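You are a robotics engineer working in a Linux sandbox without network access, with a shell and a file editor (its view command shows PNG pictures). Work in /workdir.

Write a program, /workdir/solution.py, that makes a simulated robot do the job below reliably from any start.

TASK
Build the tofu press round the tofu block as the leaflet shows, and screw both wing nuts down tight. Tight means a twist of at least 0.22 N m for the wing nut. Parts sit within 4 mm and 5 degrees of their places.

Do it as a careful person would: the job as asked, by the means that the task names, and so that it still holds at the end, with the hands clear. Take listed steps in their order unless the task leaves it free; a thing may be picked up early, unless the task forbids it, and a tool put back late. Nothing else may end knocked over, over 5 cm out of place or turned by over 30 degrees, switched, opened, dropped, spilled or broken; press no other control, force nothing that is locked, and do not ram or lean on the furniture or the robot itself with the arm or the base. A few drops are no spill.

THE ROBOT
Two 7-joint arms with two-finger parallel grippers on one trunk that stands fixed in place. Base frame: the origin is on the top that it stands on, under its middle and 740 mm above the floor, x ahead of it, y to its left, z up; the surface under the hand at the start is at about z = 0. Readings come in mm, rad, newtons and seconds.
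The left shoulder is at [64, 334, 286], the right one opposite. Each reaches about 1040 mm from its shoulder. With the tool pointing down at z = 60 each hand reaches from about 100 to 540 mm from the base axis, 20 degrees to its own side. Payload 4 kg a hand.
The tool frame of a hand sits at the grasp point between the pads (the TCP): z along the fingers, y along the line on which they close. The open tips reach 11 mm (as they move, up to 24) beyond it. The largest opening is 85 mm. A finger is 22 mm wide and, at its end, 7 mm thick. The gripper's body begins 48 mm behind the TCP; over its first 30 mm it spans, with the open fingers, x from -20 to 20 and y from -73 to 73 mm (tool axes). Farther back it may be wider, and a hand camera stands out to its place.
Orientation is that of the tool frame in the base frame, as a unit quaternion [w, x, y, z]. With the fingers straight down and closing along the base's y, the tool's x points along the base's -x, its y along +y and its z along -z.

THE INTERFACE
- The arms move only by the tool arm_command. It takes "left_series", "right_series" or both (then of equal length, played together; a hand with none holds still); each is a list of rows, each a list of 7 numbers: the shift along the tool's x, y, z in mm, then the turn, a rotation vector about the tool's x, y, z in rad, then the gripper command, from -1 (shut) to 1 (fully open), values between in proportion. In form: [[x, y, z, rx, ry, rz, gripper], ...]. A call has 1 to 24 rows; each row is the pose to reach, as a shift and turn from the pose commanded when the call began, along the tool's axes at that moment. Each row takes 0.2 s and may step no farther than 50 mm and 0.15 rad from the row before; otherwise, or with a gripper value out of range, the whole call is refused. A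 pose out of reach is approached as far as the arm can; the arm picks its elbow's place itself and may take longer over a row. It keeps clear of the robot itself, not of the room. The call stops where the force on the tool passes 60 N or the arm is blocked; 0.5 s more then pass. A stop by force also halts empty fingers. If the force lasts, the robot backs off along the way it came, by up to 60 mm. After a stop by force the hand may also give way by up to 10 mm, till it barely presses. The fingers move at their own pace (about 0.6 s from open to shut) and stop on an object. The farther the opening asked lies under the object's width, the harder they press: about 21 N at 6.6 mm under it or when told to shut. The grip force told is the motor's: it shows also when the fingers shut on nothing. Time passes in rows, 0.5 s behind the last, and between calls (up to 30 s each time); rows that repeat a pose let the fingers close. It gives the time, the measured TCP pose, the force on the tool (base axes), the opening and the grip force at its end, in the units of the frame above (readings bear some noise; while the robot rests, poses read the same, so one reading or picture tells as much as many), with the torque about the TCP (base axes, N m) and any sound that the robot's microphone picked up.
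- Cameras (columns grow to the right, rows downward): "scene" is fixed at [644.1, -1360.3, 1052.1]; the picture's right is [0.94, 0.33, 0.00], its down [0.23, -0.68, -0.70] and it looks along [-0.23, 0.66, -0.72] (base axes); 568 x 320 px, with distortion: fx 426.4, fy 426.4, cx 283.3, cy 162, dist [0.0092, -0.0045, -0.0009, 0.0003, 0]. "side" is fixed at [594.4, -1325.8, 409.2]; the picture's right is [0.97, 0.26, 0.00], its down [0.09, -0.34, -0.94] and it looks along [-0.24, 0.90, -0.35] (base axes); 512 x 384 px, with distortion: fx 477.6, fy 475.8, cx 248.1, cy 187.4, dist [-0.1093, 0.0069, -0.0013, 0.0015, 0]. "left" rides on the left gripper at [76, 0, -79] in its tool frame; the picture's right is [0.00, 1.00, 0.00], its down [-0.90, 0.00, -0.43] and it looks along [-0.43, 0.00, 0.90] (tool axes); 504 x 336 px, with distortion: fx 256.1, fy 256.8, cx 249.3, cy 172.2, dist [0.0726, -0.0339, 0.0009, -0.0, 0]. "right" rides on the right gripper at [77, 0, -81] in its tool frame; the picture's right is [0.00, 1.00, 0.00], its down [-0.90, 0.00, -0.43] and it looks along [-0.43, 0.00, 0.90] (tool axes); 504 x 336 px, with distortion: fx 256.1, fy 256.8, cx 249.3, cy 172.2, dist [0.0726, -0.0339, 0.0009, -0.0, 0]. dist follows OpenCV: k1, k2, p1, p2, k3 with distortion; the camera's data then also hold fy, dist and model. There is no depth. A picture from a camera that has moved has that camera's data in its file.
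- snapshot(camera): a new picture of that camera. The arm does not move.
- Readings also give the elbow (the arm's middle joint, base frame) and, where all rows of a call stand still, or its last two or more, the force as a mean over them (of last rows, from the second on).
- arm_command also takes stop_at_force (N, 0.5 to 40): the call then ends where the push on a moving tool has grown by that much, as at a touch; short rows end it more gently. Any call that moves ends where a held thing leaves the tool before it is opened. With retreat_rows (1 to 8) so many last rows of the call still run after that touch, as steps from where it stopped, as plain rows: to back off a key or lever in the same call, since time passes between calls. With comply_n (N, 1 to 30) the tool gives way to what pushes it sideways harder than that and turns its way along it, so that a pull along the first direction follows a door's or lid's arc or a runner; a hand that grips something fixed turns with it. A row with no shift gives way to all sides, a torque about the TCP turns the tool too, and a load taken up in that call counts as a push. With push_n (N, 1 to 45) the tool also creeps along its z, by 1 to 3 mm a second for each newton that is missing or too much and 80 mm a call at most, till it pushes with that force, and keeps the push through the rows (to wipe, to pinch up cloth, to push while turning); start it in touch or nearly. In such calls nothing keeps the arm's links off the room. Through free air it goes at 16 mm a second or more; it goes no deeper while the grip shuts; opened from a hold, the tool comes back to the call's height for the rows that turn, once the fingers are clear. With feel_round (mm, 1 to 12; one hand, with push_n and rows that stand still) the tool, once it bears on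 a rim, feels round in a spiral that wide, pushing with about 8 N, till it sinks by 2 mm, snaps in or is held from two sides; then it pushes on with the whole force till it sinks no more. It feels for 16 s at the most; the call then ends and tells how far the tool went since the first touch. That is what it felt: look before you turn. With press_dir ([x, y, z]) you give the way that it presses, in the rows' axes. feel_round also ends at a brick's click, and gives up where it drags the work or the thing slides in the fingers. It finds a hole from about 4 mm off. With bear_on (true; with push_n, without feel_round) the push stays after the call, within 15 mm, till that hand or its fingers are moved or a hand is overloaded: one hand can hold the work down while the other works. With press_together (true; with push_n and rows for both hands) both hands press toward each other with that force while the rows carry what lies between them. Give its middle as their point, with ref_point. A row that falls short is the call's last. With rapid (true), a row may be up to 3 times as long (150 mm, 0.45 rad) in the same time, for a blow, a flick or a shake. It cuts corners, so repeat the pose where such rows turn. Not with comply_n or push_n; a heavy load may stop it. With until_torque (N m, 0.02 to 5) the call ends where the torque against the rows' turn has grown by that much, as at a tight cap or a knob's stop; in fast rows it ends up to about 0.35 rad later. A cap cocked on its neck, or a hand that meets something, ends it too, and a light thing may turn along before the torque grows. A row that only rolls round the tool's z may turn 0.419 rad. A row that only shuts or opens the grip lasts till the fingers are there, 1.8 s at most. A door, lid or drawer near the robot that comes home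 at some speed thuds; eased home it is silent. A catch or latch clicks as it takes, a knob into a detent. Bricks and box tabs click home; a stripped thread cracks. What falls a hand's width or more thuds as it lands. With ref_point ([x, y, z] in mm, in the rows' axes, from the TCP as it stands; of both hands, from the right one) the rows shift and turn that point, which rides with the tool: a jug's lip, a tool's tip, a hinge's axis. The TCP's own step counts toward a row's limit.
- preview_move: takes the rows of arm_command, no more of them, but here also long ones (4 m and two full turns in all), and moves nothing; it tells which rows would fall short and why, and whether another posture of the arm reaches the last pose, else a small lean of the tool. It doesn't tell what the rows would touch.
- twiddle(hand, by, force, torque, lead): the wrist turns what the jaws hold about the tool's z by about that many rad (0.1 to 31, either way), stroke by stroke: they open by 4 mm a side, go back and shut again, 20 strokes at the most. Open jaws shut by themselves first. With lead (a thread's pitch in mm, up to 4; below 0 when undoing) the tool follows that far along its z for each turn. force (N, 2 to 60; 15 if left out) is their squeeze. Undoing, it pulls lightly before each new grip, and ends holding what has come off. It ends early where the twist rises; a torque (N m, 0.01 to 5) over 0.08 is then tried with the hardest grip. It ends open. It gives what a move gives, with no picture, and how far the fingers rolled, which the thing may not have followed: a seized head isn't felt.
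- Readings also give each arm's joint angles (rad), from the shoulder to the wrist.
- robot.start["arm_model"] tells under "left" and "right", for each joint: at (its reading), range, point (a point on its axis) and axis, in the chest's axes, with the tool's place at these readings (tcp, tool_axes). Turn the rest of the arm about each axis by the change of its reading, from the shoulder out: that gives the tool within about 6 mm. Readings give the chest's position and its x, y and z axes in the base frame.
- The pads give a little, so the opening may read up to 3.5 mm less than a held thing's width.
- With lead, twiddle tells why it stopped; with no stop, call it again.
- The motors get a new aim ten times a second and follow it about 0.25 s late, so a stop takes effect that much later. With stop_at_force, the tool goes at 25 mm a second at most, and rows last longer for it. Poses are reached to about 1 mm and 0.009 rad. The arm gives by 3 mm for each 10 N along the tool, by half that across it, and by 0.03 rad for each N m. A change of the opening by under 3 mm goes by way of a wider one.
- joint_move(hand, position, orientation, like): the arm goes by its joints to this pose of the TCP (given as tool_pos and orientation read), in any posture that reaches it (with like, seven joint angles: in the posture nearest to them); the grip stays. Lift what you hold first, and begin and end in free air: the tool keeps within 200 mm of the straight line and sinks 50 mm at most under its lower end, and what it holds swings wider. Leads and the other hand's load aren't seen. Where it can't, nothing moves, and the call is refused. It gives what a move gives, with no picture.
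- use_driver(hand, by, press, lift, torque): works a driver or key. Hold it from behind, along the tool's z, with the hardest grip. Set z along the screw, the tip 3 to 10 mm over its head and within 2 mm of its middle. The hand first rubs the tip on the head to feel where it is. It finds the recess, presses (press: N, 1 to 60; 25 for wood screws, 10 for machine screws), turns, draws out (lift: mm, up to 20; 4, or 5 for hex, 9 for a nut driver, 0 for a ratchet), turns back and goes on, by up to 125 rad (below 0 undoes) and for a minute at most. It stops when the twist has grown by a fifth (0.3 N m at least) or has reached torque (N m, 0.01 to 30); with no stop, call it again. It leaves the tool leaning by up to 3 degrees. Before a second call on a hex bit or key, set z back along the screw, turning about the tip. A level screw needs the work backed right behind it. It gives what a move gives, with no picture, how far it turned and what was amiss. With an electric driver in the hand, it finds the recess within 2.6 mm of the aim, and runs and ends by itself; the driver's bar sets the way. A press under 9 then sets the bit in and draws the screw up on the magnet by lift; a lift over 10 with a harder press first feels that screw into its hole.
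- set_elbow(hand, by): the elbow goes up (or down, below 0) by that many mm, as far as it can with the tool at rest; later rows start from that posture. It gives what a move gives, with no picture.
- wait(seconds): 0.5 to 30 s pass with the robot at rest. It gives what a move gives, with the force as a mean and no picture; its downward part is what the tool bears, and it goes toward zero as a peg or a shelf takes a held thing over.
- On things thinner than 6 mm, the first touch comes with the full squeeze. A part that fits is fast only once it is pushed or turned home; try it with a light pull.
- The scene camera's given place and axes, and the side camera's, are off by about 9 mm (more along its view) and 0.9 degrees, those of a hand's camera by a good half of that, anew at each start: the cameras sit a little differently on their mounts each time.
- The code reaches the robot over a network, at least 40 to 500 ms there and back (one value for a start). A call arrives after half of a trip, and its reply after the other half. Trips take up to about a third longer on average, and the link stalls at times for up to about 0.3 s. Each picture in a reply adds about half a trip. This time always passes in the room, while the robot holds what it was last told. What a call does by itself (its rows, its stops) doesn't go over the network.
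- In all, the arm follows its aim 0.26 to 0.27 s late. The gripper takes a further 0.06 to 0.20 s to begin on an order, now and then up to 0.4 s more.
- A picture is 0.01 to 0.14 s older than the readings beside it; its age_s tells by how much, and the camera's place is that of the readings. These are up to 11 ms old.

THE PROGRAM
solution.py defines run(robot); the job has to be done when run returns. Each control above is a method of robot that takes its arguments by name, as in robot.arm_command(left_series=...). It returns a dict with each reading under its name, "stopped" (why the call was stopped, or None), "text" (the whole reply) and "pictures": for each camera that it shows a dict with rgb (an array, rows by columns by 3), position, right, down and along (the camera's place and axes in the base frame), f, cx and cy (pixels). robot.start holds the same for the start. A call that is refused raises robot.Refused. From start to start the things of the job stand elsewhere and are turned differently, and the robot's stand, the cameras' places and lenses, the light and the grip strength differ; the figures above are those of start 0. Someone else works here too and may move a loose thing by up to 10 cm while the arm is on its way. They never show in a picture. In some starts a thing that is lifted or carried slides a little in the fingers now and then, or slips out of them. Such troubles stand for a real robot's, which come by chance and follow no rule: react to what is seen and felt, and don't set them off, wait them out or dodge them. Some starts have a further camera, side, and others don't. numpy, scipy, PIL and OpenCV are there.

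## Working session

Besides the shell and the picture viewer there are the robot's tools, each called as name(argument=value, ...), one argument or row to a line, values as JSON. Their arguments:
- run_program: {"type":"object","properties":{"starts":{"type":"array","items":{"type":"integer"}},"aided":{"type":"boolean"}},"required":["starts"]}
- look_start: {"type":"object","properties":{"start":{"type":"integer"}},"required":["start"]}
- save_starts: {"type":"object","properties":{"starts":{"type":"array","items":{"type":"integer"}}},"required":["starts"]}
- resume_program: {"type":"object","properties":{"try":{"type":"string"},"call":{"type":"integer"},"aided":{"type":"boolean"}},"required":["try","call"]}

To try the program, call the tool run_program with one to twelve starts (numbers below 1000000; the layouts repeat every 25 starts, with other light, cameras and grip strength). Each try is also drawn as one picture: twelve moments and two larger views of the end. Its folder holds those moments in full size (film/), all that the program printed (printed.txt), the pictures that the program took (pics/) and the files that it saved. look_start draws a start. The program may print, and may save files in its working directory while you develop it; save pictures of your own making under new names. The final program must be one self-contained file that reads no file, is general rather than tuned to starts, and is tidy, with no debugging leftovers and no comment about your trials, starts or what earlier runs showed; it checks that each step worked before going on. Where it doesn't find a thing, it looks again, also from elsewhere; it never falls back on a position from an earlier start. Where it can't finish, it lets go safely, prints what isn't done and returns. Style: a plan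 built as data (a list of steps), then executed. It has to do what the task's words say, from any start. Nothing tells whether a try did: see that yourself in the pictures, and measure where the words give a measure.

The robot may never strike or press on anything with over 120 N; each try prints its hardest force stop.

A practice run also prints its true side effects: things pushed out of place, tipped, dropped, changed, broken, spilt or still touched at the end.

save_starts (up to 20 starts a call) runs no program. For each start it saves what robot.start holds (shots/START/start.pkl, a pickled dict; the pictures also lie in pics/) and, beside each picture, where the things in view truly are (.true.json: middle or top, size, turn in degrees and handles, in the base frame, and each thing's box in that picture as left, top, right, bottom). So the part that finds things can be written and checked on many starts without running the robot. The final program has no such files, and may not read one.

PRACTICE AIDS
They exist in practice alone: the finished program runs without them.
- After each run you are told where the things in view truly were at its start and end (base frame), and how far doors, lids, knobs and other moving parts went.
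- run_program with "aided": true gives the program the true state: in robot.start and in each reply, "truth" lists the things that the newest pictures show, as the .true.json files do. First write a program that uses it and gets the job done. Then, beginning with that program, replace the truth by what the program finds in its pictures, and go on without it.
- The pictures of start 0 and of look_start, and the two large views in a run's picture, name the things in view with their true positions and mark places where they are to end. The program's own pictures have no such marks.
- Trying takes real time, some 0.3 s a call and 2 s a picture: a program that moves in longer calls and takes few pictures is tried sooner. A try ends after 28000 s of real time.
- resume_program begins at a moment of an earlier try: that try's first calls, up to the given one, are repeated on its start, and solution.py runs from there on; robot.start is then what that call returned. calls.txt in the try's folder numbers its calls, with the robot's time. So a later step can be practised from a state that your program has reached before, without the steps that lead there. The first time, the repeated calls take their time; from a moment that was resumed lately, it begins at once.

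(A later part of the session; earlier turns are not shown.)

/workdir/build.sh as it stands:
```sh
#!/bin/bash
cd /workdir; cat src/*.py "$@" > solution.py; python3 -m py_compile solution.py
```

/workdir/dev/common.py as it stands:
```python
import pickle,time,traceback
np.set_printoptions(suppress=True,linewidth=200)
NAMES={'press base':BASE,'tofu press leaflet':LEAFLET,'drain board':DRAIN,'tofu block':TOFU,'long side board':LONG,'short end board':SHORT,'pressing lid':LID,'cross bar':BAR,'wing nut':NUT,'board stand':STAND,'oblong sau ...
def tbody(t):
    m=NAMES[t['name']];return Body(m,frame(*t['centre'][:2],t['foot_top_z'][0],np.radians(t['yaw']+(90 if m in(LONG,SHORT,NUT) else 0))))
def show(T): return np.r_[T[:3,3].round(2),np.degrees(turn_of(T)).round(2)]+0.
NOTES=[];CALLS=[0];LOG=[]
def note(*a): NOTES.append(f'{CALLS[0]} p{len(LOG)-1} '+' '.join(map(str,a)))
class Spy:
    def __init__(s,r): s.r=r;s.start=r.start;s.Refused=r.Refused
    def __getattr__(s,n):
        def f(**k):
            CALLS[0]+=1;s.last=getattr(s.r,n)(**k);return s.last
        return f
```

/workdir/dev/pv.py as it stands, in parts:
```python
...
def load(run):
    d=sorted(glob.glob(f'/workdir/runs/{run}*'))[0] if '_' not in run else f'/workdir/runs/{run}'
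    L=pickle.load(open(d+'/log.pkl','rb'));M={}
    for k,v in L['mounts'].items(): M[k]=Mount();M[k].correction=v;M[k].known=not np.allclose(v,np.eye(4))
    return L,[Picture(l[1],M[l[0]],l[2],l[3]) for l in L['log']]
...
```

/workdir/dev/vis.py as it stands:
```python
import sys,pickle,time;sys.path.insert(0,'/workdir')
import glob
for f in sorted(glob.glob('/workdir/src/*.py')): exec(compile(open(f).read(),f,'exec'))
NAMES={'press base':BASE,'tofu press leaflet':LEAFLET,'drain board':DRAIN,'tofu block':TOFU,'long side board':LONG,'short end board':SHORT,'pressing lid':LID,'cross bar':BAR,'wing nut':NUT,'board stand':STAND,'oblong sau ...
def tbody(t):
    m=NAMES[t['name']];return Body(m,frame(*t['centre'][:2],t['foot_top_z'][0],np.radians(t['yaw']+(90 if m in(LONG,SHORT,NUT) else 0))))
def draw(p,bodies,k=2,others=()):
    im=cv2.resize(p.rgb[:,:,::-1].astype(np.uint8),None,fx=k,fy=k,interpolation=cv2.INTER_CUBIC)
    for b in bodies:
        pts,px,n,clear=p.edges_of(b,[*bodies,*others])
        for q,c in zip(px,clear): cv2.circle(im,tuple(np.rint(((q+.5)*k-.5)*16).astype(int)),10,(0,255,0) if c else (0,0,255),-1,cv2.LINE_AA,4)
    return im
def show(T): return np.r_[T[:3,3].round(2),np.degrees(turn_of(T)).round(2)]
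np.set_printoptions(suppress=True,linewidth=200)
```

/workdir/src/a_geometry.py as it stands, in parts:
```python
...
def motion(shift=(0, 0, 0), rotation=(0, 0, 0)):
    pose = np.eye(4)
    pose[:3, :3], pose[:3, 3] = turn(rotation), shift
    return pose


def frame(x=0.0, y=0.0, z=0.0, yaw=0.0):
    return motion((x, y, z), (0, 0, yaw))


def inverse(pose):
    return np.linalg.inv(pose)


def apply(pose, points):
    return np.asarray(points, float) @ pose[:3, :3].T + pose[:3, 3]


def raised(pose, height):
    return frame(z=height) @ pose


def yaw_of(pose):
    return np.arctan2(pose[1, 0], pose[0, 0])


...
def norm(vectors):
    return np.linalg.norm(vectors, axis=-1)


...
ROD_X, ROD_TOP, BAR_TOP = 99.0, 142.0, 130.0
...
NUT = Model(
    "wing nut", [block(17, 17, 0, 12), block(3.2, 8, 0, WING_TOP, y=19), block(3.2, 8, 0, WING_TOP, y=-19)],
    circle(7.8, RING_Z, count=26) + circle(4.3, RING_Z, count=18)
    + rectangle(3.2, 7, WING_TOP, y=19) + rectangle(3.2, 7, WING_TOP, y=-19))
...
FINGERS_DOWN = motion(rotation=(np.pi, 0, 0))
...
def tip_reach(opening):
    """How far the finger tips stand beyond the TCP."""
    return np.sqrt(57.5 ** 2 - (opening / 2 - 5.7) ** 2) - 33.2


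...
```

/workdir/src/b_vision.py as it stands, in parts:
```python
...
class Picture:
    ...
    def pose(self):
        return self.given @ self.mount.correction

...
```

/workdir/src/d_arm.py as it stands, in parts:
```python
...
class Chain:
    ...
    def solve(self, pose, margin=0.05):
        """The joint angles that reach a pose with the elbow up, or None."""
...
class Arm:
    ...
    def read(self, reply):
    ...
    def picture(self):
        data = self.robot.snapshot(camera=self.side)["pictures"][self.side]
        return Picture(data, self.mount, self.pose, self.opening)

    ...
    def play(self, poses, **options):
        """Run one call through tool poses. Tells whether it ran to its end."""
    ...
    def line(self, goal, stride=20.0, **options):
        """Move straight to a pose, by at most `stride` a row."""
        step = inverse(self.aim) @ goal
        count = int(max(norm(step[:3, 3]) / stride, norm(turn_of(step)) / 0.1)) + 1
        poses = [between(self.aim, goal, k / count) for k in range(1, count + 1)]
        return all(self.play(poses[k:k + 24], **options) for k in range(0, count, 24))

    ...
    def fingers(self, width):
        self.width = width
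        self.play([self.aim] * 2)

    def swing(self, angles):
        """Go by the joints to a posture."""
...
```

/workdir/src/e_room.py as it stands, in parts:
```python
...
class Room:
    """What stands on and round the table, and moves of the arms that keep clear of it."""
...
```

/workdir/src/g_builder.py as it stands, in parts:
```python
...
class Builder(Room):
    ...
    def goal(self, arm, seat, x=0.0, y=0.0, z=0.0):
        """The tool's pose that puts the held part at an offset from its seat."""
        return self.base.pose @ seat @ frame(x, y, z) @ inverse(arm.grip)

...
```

resume_program(
  try="015_start13",
  call=245,
  aided=true,
)

```text
start 13: the program ran to its end; ended at 878 s after 15 calls; force stops 0; side effects: none; picture: runs/016_start13/film.png
truly, at the start (base frame, mm): drain board middle [390.0, 306.0, 8.0], turned -19.0 degrees; tofu block middle [394.0, -435.0, 22.0], turned -9.0 degrees; long side board middle [302.0, -254.0, 43.0], turned 0.0 degrees; long side board middle [350.0, -254.0, 43.0], turned 0.0 degrees; short end board middle [206.0, -254.0, 40.0], turned 0.0 degrees; short end board middle [254.0, -254.0, 40.0], turned 0.0 degrees; pressing lid middle [141.0, 50.0, 20.0], turned 159.0 degrees; cross bar middle [340.0, 180.0, 8.0], turned 2.0 degrees; wing nut middle [281.0, 280.0, 11.0], turned 129.0 degrees; wing nut middle [240.0, 83.0, 11.0], turned 113.0 degrees; tofu press leaflet middle [586.0, -67.0, 133.0], turned -94.0 degrees; press base middle [370.0, 0.0, 71.0], turned -90.0 degrees; board stand middle [278.0, -254.0, 8.0], turned -90.0 degrees; oblong saucer middle [394.0, -435.0, 5.0], turned -6.0 degrees
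truly, at the end (base frame, mm): drain board middle [369.0, -1.0, 30.0], turned -90.0 degrees; tofu block middle [369.0, -1.0, 56.0], turned 90.0 degrees; long side board middle [405.0, -2.0, 53.0], turned -1.0 degrees; long side board middle [333.0, -1.0, 53.0], turned -1.0 degrees; short end board middle [368.0, -62.0, 56.0], turned 89.0 degrees; short end board middle [369.0, 60.0, 56.0], turned -91.0 degrees; pressing lid middle [368.0, -1.0, 94.0], turned 89.0 degrees; cross bar middle [369.0, -2.0, 122.0], turned -91.0 degrees; wing nut middle [368.0, -100.0, 140.0], turned 54.0 degrees; wing nut middle [240.0, 83.0, 11.0], turned 113.0 degrees; press base middle [369.0, -1.0, 71.0], turned -91.0 degrees; tofu press leaflet middle [586.0, -67.0, 133.0], turned -94.0 degrees; board stand middle [278.0, -254.0, 8.0], turned -90.0 degrees; oblong saucer middle [394.0, -435.0, 5.0], turned -6.0 degrees
```

```bash
cd /workdir && cat runs/016_start13/notes.txt | grep -v '^left_\|^right_\|^chest\|^clock' | cut -c1-600; tail -16 runs/016_start13/calls.txt; cat runs/016_start13/printed.txt
```

```text
1 p-1 start [ 0.31  0.17 25.66  0.23  0.34  0.  ] [-0.3  0.5  0.2] [-0.02  0.   -0.02] 46.1 -0.64 None
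2 p0    T wing nut [370.0, -99.0, 177.0] [166.0, 188.0] 90.0 {'tilt': 1}
2 p0    T wing nut [240.0, 83.0, 11.0] [0.0, 21.0] 113.0 {'tilt': 0}
2 p0    T press base [370.0, 0.0, 71.0] [0.0, 142.0] -90.0 {'tilt': 0}
4 p0 touch [ 0.17  0.41 -3.74  0.12  0.23  0.  ] [0.1 0.4 0. ] [0.04 0.04 0.  ] 46.1 -0.64 stopped in row 20 (right hand): the force on the tool changed by as much as was asked; the
5 p1    T wing nut [370.0, -99.0, 148.0] [137.0, 159.0] 90.0 {'tilt': 0}
5 p1    T wing nut [240.0, 83.0, 11.0] [0.0, 21.0] 113.0 {'tilt': 0}
5 p1    T press base [370.0, 0.0, 71.0] [0.0, 142.0] -90.0 {'tilt': 0}
6 p1 clock: 694.3
fingers rolled: 12.008
strokes: 5
6 p1 tw [   0.56    0.53   -5.64   -0.15   -0.31 -147.6 ] [-0.3  0.3  0.7] [0.04 0.   0.01] 67.7 -2.66 None
7 p2    T wing nut [370.0, -99.0, 146.0] [135.0, 156.0] 123.0 {'tilt': 0}
7 p2    T wing nut [240.0, 83.0, 11.0] [0.0, 21.0] 113.0 {'tilt': 0}
7 p2    T press base [370.0, 0.0, 71.0] [0.0, 142.0] -90.0 {'tilt': 0}
8 p2 clock: 755.8
fingers rolled: 12.008
strokes: 5
8 p2 tw [   0.61    0.21   -7.53   -0.82    0.41 -114.72] [ 0.  -0.2  0.2] [-0.01  0.02  0.  ] 67.7 -2.22 None
9 p3    T wing nut [369.0, -99.0, 143.0] [133.0, 154.0] 156.0 {'tilt': 0}
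9 p3    T wing nut [240.0, 83.0, 11.0] [0.0, 21.0] 113.0 {'tilt': 0}
9 p3    T press base [370.0, 0.0, 71.0] [0.0, 142.0] -90.0 {'tilt': 0}
10 p3 clock: 818.8
fingers rolled: 12.008
strokes: 5
10 p3 tw [  0.63   0.41  -7.83  -1.37   0.75 -82.36] [-0.7  0.7 -0.4] [ 0.01  0.   -0.01] 67.7 -1.74 None
11 p4    T wing nut [369.0, -99.0, 141.0] [130.0, 151.0] -172.0 {'tilt': 0}
11 p4    T wing nut [240.0, 83.0, 11.0] [0.0, 21.0] 113.0 {'tilt': 0}
11 p4    T press base [370.0, 0.0, 71.0] [0.0, 142.0] -90.0 {'tilt': 0}
12 p4 clock: 865.1
fingers rolled: 2.234
strokes: 5
stopped: the grip shut on nothing
12 p4 tw [  1.77   0.26 -10.23   0.58   1.16  32.54] [ 0.2 -0.3 -0.2] [-0.01  0.02 -0.01] 16.0 0.09 the grip shut on nothing
13 p5    T wing nut [368.0, -100.0, 140.0] [130.0, 151.0] 58.0 {'tilt': 0}
13 p5    T wing nut [240.0, 83.0, 11.0] [0.0, 21.0] 113.0 {'tilt': 0}
13 p5    T press base [369.0, -1.0, 71.0] [0.0, 142.0] -91.0 {'tilt': 0}
14 p5 clock: 877.0
fingers rolled: 0.017
strokes: 2
stopped: the twist at the wrist rose to the torque asked for
14 p5 {'stopped': 'the twist at the wrist rose to the torque asked for', 'clock': 877.0, 'left_tool_pos': [416.2, 231.3, 1147.6], 'left_orientation': [0.724, 0.365, 0.313, 0.495], 'left_contact_force': [0.6, -0.2, -0.2], 'left_mean force': [0.13, -0.01, -0.06], 'left_moment': [-0.02, 0.01, -0.01], 'left_opening': 85.2, 'left_grasp_force': 0.1, 'left_joint angles': [0.257, -0.096, -0.01, 0.59, 0.009, 0.51, -1.686], 'left_elbow': [21.1, 347.4, 706.3], 'right_tool_pos': [367.4, -99.2, 159.7], 'right_orientation': [0.007, 0.969, 0.247, 0.008], 'right_contact_force': [0.5, -0.1, 0.2], 'right_mean f
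14 p5 tw [ 2.05  0.51 -9.93  0.81  0.92 28.37] [ 0.5 -0.1  0.2] [-0.04 -0.02  0.  ] 24.6 0.02 the twist at the wrist rose to the torque asked for
15 p6    T wing nut [368.0, -100.0, 140.0] [130.0, 151.0] 54.0 {'tilt': 0}
15 p6    T wing nut [240.0, 83.0, 11.0] [0.0, 21.0] 113.0 {'tilt': 0}
15 p6    T press base [369.0, -1.0, 71.0] [0.0, 142.0] -91.0 {'tilt': 0}
245 633.4 s snapshot
246 635.1 s wait
247 635.4 s snapshot
248 636.8 s joint_move
249 641.7 s arm_command
250 642.0 s snapshot
251 694.3 s twiddle
252 694.6 s snapshot
253 755.8 s twiddle
254 756.0 s snapshot
255 818.8 s twiddle
256 819.1 s snapshot
257 865.1 s twiddle
258 865.5 s snapshot
259 877.0 s twiddle
260 877.3 s snapshot
```

View /workdir/runs/016_start13/film.png

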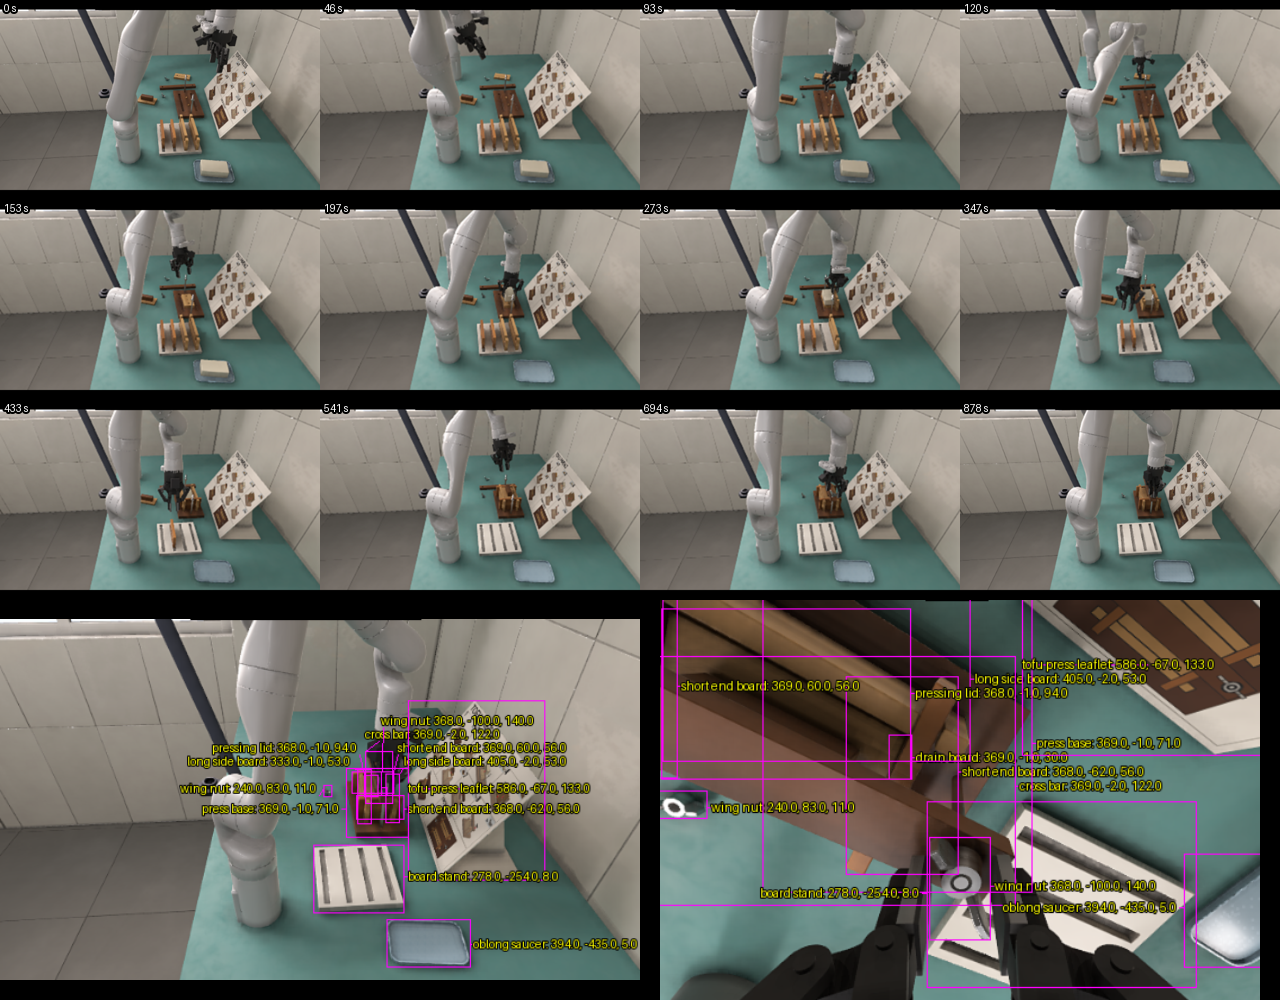

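```bash
cd /workdir
cat > dev/x3.py <<'EOF'
WHERE=('015_start13',43,NUT)
def trial(room,arm):
    seat=frame(ROD_X,0,130,0)
    def state(w): note(w,show(inverse(room.base.pose@seat)@arm.pose@arm.grip),arm.force,arm.moment,arm.opening,round(arm.angles[6],3),str(arm.stopped)[:90])
    def tr():
        arm.picture()
        note('   T',[(t['centre'],t['foot_top_z'][0],t['yaw']) for t in LOG[-1][4] if t['name'] in('wing nut','press base','cross bar') and t['centre'][2]>30])
    state('start');tr()
    r=room.robot.twiddle(hand=arm.side,by=31,lead=1.25,force=15,torque=.07);arm.read(r);note(r['text']);state('tw');tr()
    arm.aim=arm.pose;arm.fingers(30);state('shut')
    for k in range(30):
        arm.play([arm.aim@frame(yaw=.02)]*3);state('step')
        if k%4==3: tr()
        if abs(arm.moment[2])>.8: break
    arm.fingers(60);state('open');tr()
EOF
./build.sh dev/common.py dev/resume.py dev/x3.py
```

```text
(no output)
```

resume_program(
  try="016_start13",
  call=254,
  aided=true,
)

```text
start 13: the program ran to its end; ended at 891 s after 44 calls; force stops 0; side effects: none; picture: runs/017_start13/film.png
truly, at the start (base frame, mm): drain board middle [390.0, 306.0, 8.0], turned -19.0 degrees; tofu block middle [394.0, -435.0, 22.0], turned -9.0 degrees; long side board middle [302.0, -254.0, 43.0], turned 0.0 degrees; long side board middle [350.0, -254.0, 43.0], turned 0.0 degrees; short end board middle [206.0, -254.0, 40.0], turned 0.0 degrees; short end board middle [254.0, -254.0, 40.0], turned 0.0 degrees; pressing lid middle [141.0, 50.0, 20.0], turned 159.0 degrees; cross bar middle [340.0, 180.0, 8.0], turned 2.0 degrees; wing nut middle [281.0, 280.0, 11.0], turned 129.0 degrees; wing nut middle [240.0, 83.0, 11.0], turned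 113.0 degrees; tofu press leaflet middle [586.0, -67.0, 133.0], turned -94.0 degrees; press base middle [370.0, 0.0, 71.0], turned -90.0 degrees; board stand middle [278.0, -254.0, 8.0], turned -90.0 degrees; oblong saucer middle [394.0, -435.0, 5.0], turned -6.0 degrees
truly, at the end (base frame, mm): long side board middle [405.0, -2.0, 53.0], turned 0.0 degrees; long side board middle [333.0, -1.0, 53.0], turned 0.0 degrees; short end board middle [369.0, -62.0, 56.0], turned 90.0 degrees; short end board middle [370.0, 60.0, 56.0], turned -90.0 degrees; pressing lid middle [369.0, -1.0, 94.0], turned 90.0 degrees; cross bar middle [370.0, -2.0, 122.0], turned -90.0 degrees; wing nut middle [369.0, -100.0, 141.0], turned 164.0 degrees; wing nut middle [240.0, 83.0, 11.0], turned 113.0 degrees; press base middle [370.0, -1.0, 71.0], turned -90.0 degrees; tofu press leaflet middle [586.0, -67.0, 133.0], turned -94.0 degrees; board stand middle [278.0, -254.0, 8.0], turned -90.0 degrees; oblong saucer middle [394.0, -435.0, 5.0], turned -6.0 degrees
```

```bash
cd /workdir; cat runs/017_start13/notes.txt | grep -v '^left_\|^right_\|^chest\|^clock' | cut -c1-300
```

```text
1 p-1 start [  0.22  -0.61   4.57   0.34  -1.01 155.6 ] [-0.3  0.5  0.5] [-0.02  0.   -0.02] 67.7 -2.218 None
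2 p0    T [([370.0, -1.0, 122.0], 114.0, -90.0), ([369.0, -99.0, 143.0], 133.0, 156.0), ([370.0, 0.0, 71.0], 0.0, -90.0)]
3 p0 clock: 838.1
fingers rolled: 11.833
strokes: 6
3 p0 tw [   0.21   -0.66    3.17   -0.46    1.62 -161.09] [ 0.2  0.5 -0.1] [0.02 0.   0.  ] 67.7 -1.651 None
4 p1    T [([370.0, -1.0, 122.0], 114.0, -90.0), ([369.0, -100.0, 141.0], 130.0, -162.0), ([370.0, -1.0, 71.0], 0.0, -90.0)]
5 p1 shut [   0.21   -0.76    3.27   -0.46    1.62 -161.09] [0.1 0.1 0.5] [ 0.   -0.01 -0.01] 45.9 -1.651 None
6 p1 step [   0.22   -0.76    3.27   -0.47    1.63 -162.24] [-0.6 -2.1  0.1] [ 0.07 -0.06 -0.01] 45.9 -1.67 None
7 p1 step [   0.29   -0.67    3.27   -0.23    1.87 -163.22] [ 0.8 -0.2  0.3] [ 0.   -0.02 -0.02] 45.9 -1.686 None
8 p1 step [   0.2    -0.67    3.27   -0.24    1.88 -164.53] [1.  0.5 0.2] [-0.08  0.01 -0.01] 45.9 -1.707 None
9 p1 step [   0.24   -0.7     3.27   -0.12    1.77 -165.35] [-1.   0.9  0.2] [-0.02 -0.02  0.01] 45.9 -1.723 None
10 p2    T [([370.0, -1.0, 122.0], 114.0, -90.0), ([369.0, -100.0, 141.0], 130.0, -166.0), ([370.0, -1.0, 71.0], 0.0, -90.0)]
11 p2 step [   0.17   -0.61    3.27   -0.36    1.78 -166.57] [0.5 2.7 1. ] [ 0.    0.03 -0.02] 45.9 -1.74 None
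12 p2 step [   0.18   -0.71    3.27   -0.36    1.79 -167.55] [3.  0.5 0.3] [0.02 0.08 0.01] 45.9 -1.756 None
13 p2 step [   0.23   -0.74    3.27   -0.24    1.68 -169.02] [0.7 0.8 2.7] [-0.01 -0.01  0.  ] 45.9 -1.777 None
14 p2 step [   0.23   -0.66    3.27   -0.24    1.93 -169.99] [0.  1.2 0.8] [-0.03 -0.03 -0.01] 45.9 -1.794 None
15 p3    T [([370.0, -1.0, 122.0], 114.0, -90.0), ([369.0, -100.0, 141.0], 130.0, -171.0), ([370.0, -1.0, 71.0], 0.0, -90.0)]
16 p3 step [   0.12   -0.71    3.27   -0.61    1.82 -171.13] [-0.6  0.  -0.3] [0.04 0.   0.02] 45.9 -1.808 None
17 p3 step [   0.12   -0.6     3.27   -0.61    1.83 -172.35] [-1.4  0.2  0.7] [ 0.   -0.05  0.02] 45.9 -1.827 None
18 p3 step [   0.17   -0.56    3.17   -0.49    1.97 -173.57] [ 0.  -0.7  1.1] [ 0.07  0.03 -0.04] 45.9 -1.843 None
19 p3 step [   0.19   -0.56    3.17   -0.74    1.98 -174.7 ] [0.1 2.3 0.6] [-0.04  0.02  0.  ] 45.9 -1.861 None
20 p4    T [([370.0, -1.0, 122.0], 114.0, -90.0), ([369.0, -100.0, 141.0], 130.0, -175.0), ([370.0, -1.0, 71.0], 0.0, -90.0)]
21 p4 step [   0.2    -0.56    3.17   -0.75    1.99 -176.  ] [-0.5  0.2 -0.7] [-0.01  0.02 -0.02] 45.9 -1.878 None
22 p4 step [   0.21   -0.56    3.17   -0.75    2.   -176.97] [ 0.5 -0.8 -0.5] [ 0.03  0.02 -0.01] 45.9 -1.894 None
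23 p4 step [   0.25   -0.59    3.17   -0.63    1.89 -178.27] [-0.1  0.3  0.5] [ 0.   -0.03 -0.01] 45.9 -1.915 None
24 p4 step [   0.26   -0.59    3.17   -0.64    1.9  -179.24] [ 0.5  3.5 -1.9] [ 0.06 -0.01  0.05] 45.9 -1.929 None
25 p5    T [([370.0, -1.0, 122.0], 114.0, -90.0), ([369.0, -100.0, 141.0], 130.0, -180.0), ([370.0, -1.0, 71.0], 0.0, -90.0)]
26 p5 step [  0.23  -0.63   3.17   0.76  -1.78 179.68] [ 0.2  2.1 -0.4] [0.   0.02 0.01] 45.9 -1.944 None
27 p5 step [  0.15  -0.55   3.17   1.01  -2.02 178.46] [-0.1  3.3 -3.3] [0.02 0.03 0.01] 45.9 -1.962 None
28 p5 step [  0.2   -0.58   3.17   0.88  -1.88 177.33] [ 1.8  3.2 -2.9] [ 0.   -0.03 -0.01] 45.9 -1.979 None
29 p5 step [  0.2   -0.68   3.17   0.87  -1.87 176.2 ] [ 1.7  0.8 -3.1] [-0.02 -0.01  0.  ] 45.9 -1.997 None
30 p6    T [([370.0, -1.0, 122.0], 114.0, -90.0), ([369.0, -100.0, 141.0], 130.0, 176.0), ([370.0, -1.0, 71.0], 0.0, -90.0)]
31 p6 step [  0.21  -0.68   3.17   0.87  -1.86 174.9 ] [-0.3 -0.2 -3.9] [0.02 0.   0.06] 45.9 -2.018 None
32 p6 step [  0.22  -0.6    3.17   0.86  -2.09 173.67] [-0.5  0.1 -4.1] [-0.03 -0.01  0.02] 45.9 -2.037 None
33 p6 step [  0.32   0.03   3.07   0.86  -1.84 172.71] [-0.9  0.2 -4.1] [-0.01  0.    0.  ] 45.9 -2.053 None
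34 p6 step [  0.41   0.12   3.07   0.61  -1.82 171.49] [ 0.8 -1.4 -3.5] [ 0.02 -0.01  0.01] 45.9 -2.07 None
35 p7    T [([370.0, -2.0, 122.0], 114.0, -90.0), ([370.0, -100.0, 141.0], 130.0, 171.0), ([370.0, -1.0, 71.0], 0.0, -90.0)]
36 p7 step [  0.41   0.13   3.07   0.61  -1.81 170.43] [ 0.3  0.2 -3.5] [-0.01 -0.01  0.  ] 45.9 -2.086 None
37 p7 step [  0.42   0.13   3.07   0.6   -1.8  169.29] [-0.3 -0.2 -4. ] [0.01 0.01 0.02] 45.9 -2.105 None
38 p7 step [  0.56  -0.51   3.07   0.48  -1.67 167.91] [ 0.2 -0.6 -0.2] [-0.03 -0.04  0.01] 45.9 -2.124 None
39 p7 step [  0.57  -0.51   3.07   0.48  -1.66 166.85] [-0.5 -3.4  0.6] [ 0.01 -0.01 -0.02] 45.9 -2.143 None
40 p8    T [([370.0, -2.0, 122.0], 114.0, -90.0), ([369.0, -100.0, 141.0], 130.0, 167.0), ([370.0, -1.0, 71.0], 0.0, -90.0)]
41 p8 step [  0.3   -0.33   2.97   0.71  -1.89 165.55] [ 1.4 -1.5  0.3] [0.02 0.04 0.01] 45.9 -2.161 None
42 p8 step [  0.34  -0.37   2.97   0.59  -1.76 164.4 ] [ 0.1 -3.3  0.5] [-0.01  0.    0.01] 45.9 -2.178 None
43 p8 open [ -0.36  -0.87   2.37   0.59  -1.76 164.4 ] [-0.1 -0.8  0.5] [0.   0.   0.02] 61.0 -2.18 None
44 p9    T [([370.0, -2.0, 122.0], 114.0, -90.0), ([369.0, -100.0, 141.0], 130.0, 164.0), ([370.0, -1.0, 71.0], 0.0, -90.0)]
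```

```bash
cd /workdir && cat dev/plan.py dev/lay.py; cat > dev/reach.py <<'EOF'
exec(open('/workdir/dev/vis.py').read())
import json
class R: pass
for s in range(25):
    r=R();r.start=pickle.load(open(f'shots/{s}/start.pkl','rb'));room=Room(r)
    T=[t for f in glob.glob(f'shots/{s}/pics/*.true.json') for t in (lambda j:j if isinstance(j,list) else j.get('things',j))(json.load(open(f)))]
    b=[tbody(t) for t in T if t['name']=='press base'][0];out=[]
    for x in (-99,99):
        p=apply(b.pose,(x,0,0))
        for a in room.arms:
            d=norm(p[:2]-a.chain.shoulder[:2]);out.append(round(d))
    print(s,show(b.pose)[[0,1,5]],out)
a=room.arms[0];print(a.chain.range,a.chain.upper,a.chain.lower,a.chain.hand)
for z in (160,170,190,210):
    print(z,max(d for d in range(500,900) if a.chain.solve(frame(*(a.chain.shoulder[:2]+(d,0)),z)@FINGERS_DOWN@frame(yaw=1.5)) is not None))
EOF
python3 dev/reach.py
```

```text
exec(open('/workdir/dev/vis.py').read())
sys.path.insert(0,'dev');from lay import truth
class R: pass
SE=[(DRAIN,frame(z=22),30),(TOFU,frame(z=38),25),(LONG,frame(y=36,z=16),45),(LONG,frame(y=-36,z=16),45),(SHORT,frame(61,0,22,np.pi/2),75),(SHORT,frame(-61,0,22,np.pi/2),75),(LID,frame(z=74),40),(BAR,frame(z=114),50),(NUT,frame(99,0,130),35),(NUT,frame(-99,0,130),35)]
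for s in map(int,sys.argv[1:]):
    r=R();r.start=pickle.load(open(f'shots/{s}/start.pkl','rb'));room=Room(r);room.arms[0].mount.known=True
    room.things=[tbody(t) for t in truth(s) if t['name'] in NAMES];base=[b for b in room.things if b.model is BASE][0];done=[];out=[];t0=time.time()
    for m,seat,rise in SE:
        c=[b for b in room.things if b.model is m and b not in done]
        if not c: out.append('?');continue
        goals=[base.pose@seat@frame(yaw=y) for y in (np.arange(12)*np.pi/6 if m is NUT else (0,np.pi))]
        b=c[0];g=best_grasp(room,b,goals,rise)
        if g: out.append(f"{g.arm.side[0]}{np.degrees(np.arccos(-g.tool[2,2])):.0f}{'h' if g.hold.yaw else ''}/{g.cost:.0f}")
        else:
            g=best_grasp(room,b,[b.pose],45);out.append(f"NONE[{m.name}{b.pose[:2,3]} pick:{g and (g.arm.side,round(g.cost))}]")
        b.pose=goals[0];done.append(b)
    print(s,' '.join(out),f'{time.time()-t0:.0f}s',flush=True)
import json,glob,pickle,numpy as np,cv2
def truth(s):
    T=[]
    for f in sorted(glob.glob(f'/workdir/shots/{s}/pics/*.true.json')):
        for t in json.load(open(f))['things']:
            if not any(u['name']==t['name'] and u['centre']==t['centre'] for u in T): T.append(t)
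    return T
if __name__=='__main__':
    ims=[]
    for s in range(30):
        T=truth(s); d=pickle.load(open(f'shots/{s}/start.pkl','rb'))
        print(s,list(d['pictures']),d['left_tool_pos'],d['right_tool_pos'],d['chest position'],d['pictures']['scene']['position'],d['pictures']['right']['f'],d['pictures']['right']['rgb'].shape,d['pictures']['scene']['rgb'].shape)
        if s<4 or s>24:
          for t in sorted(T,key=lambda t:t['name']): print('   ',t['name'],t['centre'],t['size'],t['yaw'])
        im=np.full((400,400,3),255,np.uint8)
        P=lambda x,y:(int(x/3+60),int(-y/3+90))
        for t in T:
            a=np.radians(t['yaw']);R=np.array([[np.cos(a),-np.sin(a)],[np.sin(a),np.cos(a)]])
            c=np.array([[1,1],[1,-1],[-1,-1],[-1,1]])*np.array(t['size'][:2])/2@R.T+t['centre'][:2]
            cv2.polylines(im,[np.array([P(*p) for p in c])],True,(0,0,0),1)
            cv2.putText(im,t['name'][:5],P(*t['centre'][:2]),0,.3,(0,0,255))
        for h in('left','right'): cv2.circle(im,P(*d[h+'_tool_pos'][:2]),5,(255,0,0))
        cv2.circle(im,P(60,-330),15,(0,150,0));cv2.circle(im,P(0,0),5,(0,150,0))
        cv2.putText(im,str(s),(5,20),0,.6,(0,0,0))
        ims.append(im)
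    cv2.imwrite('pics/lay.png',np.vstack([np.hstack(ims[i*5:i*5+5]) for i in range(5)]))
0 [ 368. -269.  -45.] [272, 580, 378, 768]
1 [ 403. -233.  -45.] [320, 564, 414, 756]
2 [ 370. -100.  -90.] [452, 453, 337, 613]
3 [ 332. -163.  -45.] [311, 469, 355, 659]
4 [ 370. -100.  -90.] [452, 453, 337, 613]
5 [370.   0. -90.] [529, 387, 387, 529]
6 [370.   0. -90.] [529, 387, 387, 529]
7 [ 438. -198.  -45.] [368, 552, 452, 747]
8 [ 368. -127.  -45.] [362, 454, 401, 649]
9 [ 403. -233.  -45.] [320, 564, 414, 756]
10 [ 403. -233.  -45.] [320, 564, 414, 756]
11 [ 403. -233.  -45.] [320, 564, 414, 756]
12 [ 332. -304.  -45.] [224, 599, 345, 783]
13 [370.   0. -90.] [529, 387, 387, 529]
14 [ 438. -198.  -45.] [368, 552, 452, 747]
15 [ 650.  -20. -180.] [756, 773, 581, 603]
16 [ 332. -163.  -45.] [311, 469, 355, 659]
17 [ 403. -233.  -45.] [320, 564, 414, 756]
18 [ 403. -233.  -45.] [320, 564, 414, 756]
19 [370.   0. -90.] [529, 387, 387, 529]
20 [ 368. -269.  -45.] [271, 580, 378, 768]
21 [ 368. -127.  -45.] [362, 454, 401, 648]
22 [ 403. -163.  -45.] [361, 504, 424, 698]
23 [370.   0. -90.] [529, 386, 387, 529]
24 [ 368. -127.  -45.] [362, 454, 401, 649]
[[-3.05433  3.05433]
 [-2.19911  2.19911]
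 [-3.05433  3.05433]
 [ 0.03491  2.53073]
 [-3.05433  3.05433]
 [-2.04204  2.04204]
 [-3.05433  3.05433]] 420.8296234475815 314.37138209373586 309.50001322033813
160 705
170 702
190 696
210 690
```

```bash
cd /workdir && cat > dev/x3.py <<'EOF'
WHERE=('015_start13',43,NUT)
def trial(room,arm):
    now=inverse(room.base.pose)@arm.pose@arm.grip
    seat=frame(ROD_X,0,137,yaw_of(now))
    def state(w): note(w,show(inverse(room.base.pose@seat)@arm.pose)[:3],arm.force,arm.moment,arm.opening,round(arm.angles[6],3),str(arm.stopped)[:120])
    def tr():
        arm.picture()
        note('   T',[(t['centre'],t['foot_top_z'][0],t['yaw'],t['tilt']) for t in LOG[-1][4] if t['name'] in('wing nut','press base') and t['centre'][2]>30])
    arm.swing(arm.chain.solve(room.goal(arm,seat,z=15)))
    arm.line(room.goal(arm,seat,z=-2),1,stop_at_force=2.5);state('touch');tr()
    arm.fingers(56);arm.line(raised(arm.aim,30));tr()
    rod=apply(room.base.pose,(ROD_X,0,0));lean=.18
    def fork(z,roll): return frame(*rod[:2],z+7,.6)@motion(rotation=(0,-lean,0))@FINGERS_DOWN@frame(z=-tip_reach(22),yaw=roll)
    mid=arm.chain.solve(fork(137,1.0))[6]+1.0;a=mid-2.4;note(arm.chain.solve(fork(137,a)))
    arm.swing(arm.chain.solve(fork(167,a)));arm.fingers(58);z=137
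    arm.line(fork(z,a),4,stop_at_force=3)
    for k in range(18):
        arm.fingers(22);state('shut')
        n=10 if k<10 else 48
        P=[fork(z,a+(np.pi+.6)*(i+1)/n) for i in range(n)]
        ok=all(arm.play(P[i:i+24],until_torque=.12) for i in range(0,n,24));state(f'stroke {k}')
        if k<3 or k>9: tr()
        if not ok: break
        arm.fingers(58);z=max(130,z-.625)
        arm.play([P[-1]@frame(yaw=-(np.pi+.6)*(i+1)/10) for i in range(10)]+[fork(z,a)])
    for k in range(40):
        arm.play([arm.aim@frame(yaw=.02)]*3);state('step')
        if k%3==2: tr()
        if abs(arm.moment[2])>.8: break
    arm.fingers(60);state('open');tr()
EOF
./build.sh dev/common.py dev/resume.py dev/x3.py
```

```text
(no output)
```

resume_program(
  try="015_start13",
  call=245,
  aided=true,
)

```text
start 13: the program ran to its end; ended at 733 s after 68 calls; force stops 0; side effects: none; picture: runs/018_start13/film.png
truly, at the start (base frame, mm): drain board middle [390.0, 306.0, 8.0], turned -19.0 degrees; tofu block middle [394.0, -435.0, 22.0], turned -9.0 degrees; long side board middle [302.0, -254.0, 43.0], turned 0.0 degrees; long side board middle [350.0, -254.0, 43.0], turned 0.0 degrees; short end board middle [206.0, -254.0, 40.0], turned 0.0 degrees; short end board middle [254.0, -254.0, 40.0], turned 0.0 degrees; pressing lid middle [141.0, 50.0, 20.0], turned 159.0 degrees; cross bar middle [340.0, 180.0, 8.0], turned 2.0 degrees; wing nut middle [281.0, 280.0, 11.0], turned 129.0 degrees; wing nut middle [240.0, 83.0, 11.0], turned 113.0 degrees; tofu press leaflet middle [586.0, -67.0, 133.0], turned -94.0 degrees; press base middle [370.0, 0.0, 71.0], turned -90.0 degrees; board stand middle [278.0, -254.0, 8.0], turned -90.0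 degrees; oblong saucer middle [394.0, -435.0, 5.0], turned -6.0 degrees
truly, at the end (base frame, mm): long side board middle [407.0, -3.0, 53.0], turned -1.0 degrees; long side board middle [335.0, -2.0, 53.0], turned -1.0 degrees; short end board middle [370.0, -63.0, 56.0], turned 90.0 degrees; short end board middle [371.0, 59.0, 56.0], turned -91.0 degrees; pressing lid middle [370.0, -2.0, 94.0], turned 90.0 degrees; cross bar middle [371.0, -2.0, 122.0], turned -91.0 degrees; wing nut middle [370.0, -101.0, 147.0], turned -99.0 degrees; wing nut middle [240.0, 83.0, 11.0], turned 113.0 degrees; press base middle [371.0, -2.0, 71.0], turned -90.0 degrees; tofu press leaflet middle [586.0, -67.0, 133.0], turned -94.0 degrees; board stand middle [278.0, -254.0, 8.0], turned -90.0 degrees; oblong saucer middle [394.0, -435.0, 5.0], turned -6.0 degrees
```

```bash
cd /workdir; cat runs/018_start13/notes.txt | cut -c1-250; cat runs/018_start13/printed.txt
```

```text
3 p-1 touch [ 0.68  0.15 28.8 ] [0.3 0.2 0.2] [ 0.06 -0.04  0.03] 46.1 -0.641 stopped in row 16 (right hand): the force on the tool changed by as much as was asked; the commanded pose now lies on th
4 p0    T [([370.0, -99.0, 148.0], 137.0, 90.0, 0), ([370.0, 0.0, 71.0], 0.0, -90.0, 0)]
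7 p1    T [([370.0, -99.0, 148.0], 137.0, 90.0, 0), ([370.0, 0.0, 71.0], 0.0, -90.0, 0)]
7 p1 [0.64332163 0.24987432 0.         2.10244886 0.01351223 0.60957808 2.39990056]
11 p1 shut [ 2.58  1.85 31.  ] [-0.5  2.7  0.6] [0.   0.03 0.  ] 46.8 2.4 None
12 p1 stroke 0 [ 2.79  2.35 29.6 ] [ 0.9  0.9 -0.1] [ 0.05  0.04 -0.02] 45.8 0.469 stopped in row 8 (right hand): the torque grew by the amount asked; the commanded pose is now the measured one
13 p2    T [([370.0, -100.0, 147.0], 137.0, -54.0, 0), ([371.0, -1.0, 71.0], 0.0, -91.0, 0)]
14 p2 step [ 2.79  2.35 29.6 ] [ 0.3  0.1 -1.4] [ 0.02 -0.03  0.04] 45.8 0.452 None
15 p2 step [ 2.99  2.34 29.6 ] [ 0.7  0.5 -1.6] [ 0.03 -0.08 -0.02] 45.8 0.428 None
16 p2 step [ 2.98  2.24 29.6 ] [-0.9  0.1 -0.5] [-0.04 -0.02  0.02] 45.8 0.408 None
17 p3    T [([370.0, -100.0, 147.0], 137.0, -57.0, 0), ([371.0, -1.0, 71.0], 0.0, -91.0, 0)]
18 p3 step [ 2.98  2.24 29.6 ] [-0.5  2.3  0. ] [-0.26 -0.17  0.02] 45.8 0.387 None
19 p3 step [ 2.98  2.24 29.6 ] [-1.3  0.8 -0.3] [-0.08  0.02  0.01] 45.8 0.37 None
20 p3 step [ 2.98  2.24 29.6 ] [-0.9 -0.4 -0.6] [-0.16 -0.05 -0.04] 45.8 0.356 None
21 p4    T [([370.0, -100.0, 147.0], 137.0, -61.0, 0), ([371.0, -1.0, 71.0], 0.0, -91.0, 0)]
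22 p4 step [ 2.98  2.14 29.6 ] [-1.5  0.2 -0.2] [-0.18 -0.08 -0.01] 45.8 0.333 None
23 p4 step [ 2.98  2.14 29.6 ] [-1.7  0.7 -0.8] [-0.16 -0.02 -0.04] 45.8 0.318 None
24 p4 step [ 2.98  2.14 29.6 ] [-0.8  1.2  0.5] [-0.44 -0.2   0.02] 45.8 0.305 None
25 p5    T [([370.0, -100.0, 147.0], 137.0, -64.0, 0), ([371.0, -1.0, 71.0], 0.0, -91.0, 0)]
26 p5 step [ 2.98  2.14 29.6 ] [-0.5  0.  -0.6] [-0.1  -0.01 -0.03] 45.8 0.29 None
27 p5 step [ 2.98  2.14 29.6 ] [-3.1 -0.7 -1. ] [-0.21  0.08 -0.05] 46.6 0.271 None
28 p5 step [ 2.88  2.14 29.6 ] [-0.6  2.8 -0.5] [-0.54 -0.16  0.04] 46.6 0.253 None
29 p6    T [([370.0, -100.0, 147.0], 137.0, -68.0, 0), ([371.0, -1.0, 71.0], 0.0, -91.0, 0)]
30 p6 step [ 2.98  2.14 29.6 ] [ 0.5  0.8 -0.4] [-0.3  -0.07 -0.02] 46.6 0.239 None
31 p6 step [ 2.98  2.14 29.7 ] [-1.4  0.5  0. ] [-0.05  0.02 -0.04] 46.6 0.234 None
32 p6 step [ 2.99  2.44 29.7 ] [-0.9  2.2  1.1] [-0.03  0.04 -0.01] 46.6 0.222 None
33 p7    T [([370.0, -100.0, 147.0], 137.0, -71.0, 0), ([370.0, -1.0, 71.0], 0.0, -90.0, 0)]
34 p7 step [ 2.99  2.74 29.8 ] [ 0.5  2.5 -0.4] [-0.41 -0.1   0.01] 46.6 0.211 None
35 p7 step [ 3.09  2.74 29.8 ] [ 1.9  1.  -0.5] [-0.48 -0.08 -0.04] 46.6 0.197 None
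36 p7 step [ 2.99  2.74 29.8 ] [ 1.2  3.  -0.6] [-0.44 -0.15  0.06] 46.6 0.178 None
37 p8    T [([370.0, -100.0, 147.0], 137.0, -74.0, 0), ([370.0, -1.0, 71.0], 0.0, -90.0, 0)]
38 p8 step [ 2.99  2.74 29.8 ] [ 0.6  2.2 -0.2] [-0.44 -0.08  0.02] 46.6 0.166 None
39 p8 step [ 2.99  2.74 29.8 ] [-3.  -0.3  1.9] [-0.07  0.09 -0.04] 46.6 0.145 None
40 p8 step [ 2.99  2.74 29.9 ] [-2.3  1.9  0.4] [-0.13  0.06  0.02] 46.6 0.131 None
41 p9    T [([370.0, -100.0, 147.0], 137.0, -77.0, 0), ([370.0, -1.0, 71.0], 0.0, -90.0, 0)]
42 p9 step [ 2.99  2.64 30.  ] [-0.8 -0.4  0.3] [-0.06  0.03 -0.06] 46.6 0.112 None
43 p9 step [ 2.89  2.74 30.  ] [ 0.6  2.6 -0.1] [-0.29 -0.05 -0.06] 46.6 0.098 None
44 p9 step [ 2.89  2.94 30.  ] [-0.3  0.1  0.8] [-0.1  -0.01  0.  ] 46.6 0.084 None
45 p10    T [([370.0, -101.0, 147.0], 137.0, -81.0, 0), ([370.0, -2.0, 71.0], 0.0, -90.0, 0)]
46 p10 step [ 2.89  2.84 30.1 ] [0.6 0.  0.1] [-0.02  0.    0.05] 46.6 0.066 None
47 p10 step [ 2.89  2.84 30.1 ] [-0.1  1.5  0.3] [-0.3   0.   -0.07] 46.6 0.047 None
48 p10 step [ 2.89  2.84 30.2 ] [0.6 1.2 0.3] [-0.12  0.02  0.  ] 46.6 0.031 None
49 p11    T [([370.0, -101.0, 147.0], 137.0, -84.0, 0), ([370.0, -2.0, 71.0], 0.0, -90.0, 0)]
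50 p11 step [ 2.89  2.84 30.2 ] [-0.4  0.1 -0.1] [-0.01  0.04  0.05] 46.6 0.016 None
51 p11 step [ 2.89  3.14 30.3 ] [0.6 2.5 0.4] [-0.04  0.   -0.01] 46.6 0.005 None
52 p11 step [ 2.99  3.34 30.4 ] [-0.5  0.8 -0.1] [ 0.02 -0.01 -0.01] 46.6 -0.016 None
53 p12    T [([369.0, -101.0, 147.0], 137.0, -88.0, 0), ([371.0, -2.0, 71.0], 0.0, -91.0, 0)]
54 p12 step [ 2.99  3.44 30.4 ] [0.1 0.6 0.1] [-0.43  0.06 -0.05] 46.6 -0.03 None
55 p12 step [ 2.99  3.34 30.5 ] [-1.4 -3.3 -1.4] [-0.15  0.02 -0.01] 46.6 -0.047 None
56 p12 step [ 2.69  3.35 30.5 ] [-1.5 -2.6 -3.7] [-0.19  0.02  0.06] 46.6 -0.047 None
57 p13    T [([370.0, -101.0, 147.0], 137.0, -91.0, 0), ([371.0, -2.0, 71.0], 0.0, -91.0, 0)]
58 p13 step [ 2.49  3.25 30.5 ] [-0.9 -1.8 -2.1] [-0.21 -0.01  0.01] 46.6 -0.061 None
59 p13 step [ 2.49  3.25 30.5 ] [ 0.3 -2.1 -1.3] [-0.28  0.01  0.04] 46.6 -0.086 None
60 p13 step [ 2.49  3.25 30.5 ] [-1.6 -3.5 -1. ] [-0.17  0.02 -0.03] 46.6 -0.101 None
61 p14    T [([370.0, -101.0, 147.0], 137.0, -95.0, 0), ([371.0, -2.0, 71.0], 0.0, -90.0, 0)]
62 p14 step [ 2.49  3.15 30.5 ] [-0.9 -4.3  0. ] [-0.21  0.05  0.01] 46.6 -0.115 None
63 p14 step [ 2.39  3.25 30.5 ] [-1.7 -3.8 -0.5] [-0.44  0.06  0.02] 46.6 -0.127 None
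64 p14 step [ 2.39  3.15 30.5 ] [-1.8 -3.   1. ] [-0.49  0.16  0.01] 46.6 -0.147 None
65 p15    T [([370.0, -101.0, 147.0], 137.0, -98.0, 0), ([371.0, -2.0, 71.0], 0.0, -90.0, 0)]
66 p15 step [ 2.49  3.15 30.5 ] [ 0.4 -3.4  0.3] [-0.58  0.07 -0.02] 46.6 -0.164 None
67 p15 open [ 3.18  1.54 29.5 ] [ 0.5  0.5 -0.2] [0.03 0.01 0.02] 60.5 -0.148 None
68 p16    T [([370.0, -101.0, 147.0], 137.0, -99.0, 0), ([371.0, -2.0, 71.0], 0.0, -90.0, 0)]
```

```bash
cd /workdir && python3 - <<'EOF'
s=open('dev/x3.py').read()
s=s.replace("""    arm.swing(arm.chain.solve(fork(167,a)));arm.fingers(58);z=137
    arm.line(fork(z,a),4,stop_at_force=3)
""","""    a0=a+(yaw_of(fork(137,a))-yaw_of(room.base.pose@seat)-np.pi/2)%np.pi
    arm.swing(arm.chain.solve(fork(167,a0)));arm.fingers(58);z=137
    arm.line(fork(z,a0),4,stop_at_force=3)
""").replace("P=[fork(z,a+(np.pi+.6)*(i+1)/n) for i in range(n)]","P=[fork(z,r) for r in np.linspace(a0,a+np.pi+.6,n+1)[1:]];a0=a")
open('dev/x3.py','w').write(s)
EOF
./build.sh dev/common.py dev/resume.py dev/x3.py
```

```text
(no output)
```

resume_program(
  try="015_start13",
  call=245,
  aided=true,
)

```text
start 13: the program ran to its end; ended at 870 s after 120 calls; force stops 0; side effects: none; picture: runs/019_start13/film.png
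truly, at the start (base frame, mm): drain board middle [390.0, 306.0, 8.0], turned -19.0 degrees; tofu block middle [394.0, -435.0, 22.0], turned -9.0 degrees; long side board middle [302.0, -254.0, 43.0], turned 0.0 degrees; long side board middle [350.0, -254.0, 43.0], turned 0.0 degrees; short end board middle [206.0, -254.0, 40.0], turned 0.0 degrees; short end board middle [254.0, -254.0, 40.0], turned 0.0 degrees; pressing lid middle [141.0, 50.0, 20.0], turned 159.0 degrees; cross bar middle [340.0, 180.0, 8.0], turned 2.0 degrees; wing nut middle [281.0, 280.0, 11.0], turned 129.0 degrees; wing nut middle [240.0, 83.0, 11.0], turned 113.0 degrees; tofu press leaflet middle [586.0, -67.0, 133.0], turned -94.0 degrees; press base middle [370.0, 0.0, 71.0], turned -90.0 degrees; board stand middle [278.0, -254.0, 8.0], turned -90.0 degrees; oblong saucer middle [394.0, -435.0, 5.0], turned -6.0 degrees
truly, at the end (base frame, mm): long side board middle [405.0, -1.0, 53.0], turned -1.0 degrees; long side board middle [333.0, 0.0, 53.0], turned -1.0 degrees; short end board middle [368.0, -61.0, 56.0], turned 89.0 degrees; short end board middle [370.0, 61.0, 56.0], turned -91.0 degrees; pressing lid middle [369.0, 0.0, 94.0], turned 89.0 degrees; cross bar middle [370.0, -1.0, 122.0], turned -91.0 degrees; wing nut middle [368.0, -99.0, 140.0], turned 49.0 degrees; wing nut middle [240.0, 83.0, 11.0], turned 113.0 degrees; press base middle [370.0, 0.0, 71.0], turned -91.0 degrees; tofu press leaflet middle [586.0, -67.0, 133.0], turned -94.0 degrees; board stand middle [278.0, -254.0, 8.0], turned -90.0 degrees; oblong saucer middle [394.0, -435.0, 5.0], turned -6.0 degrees
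```

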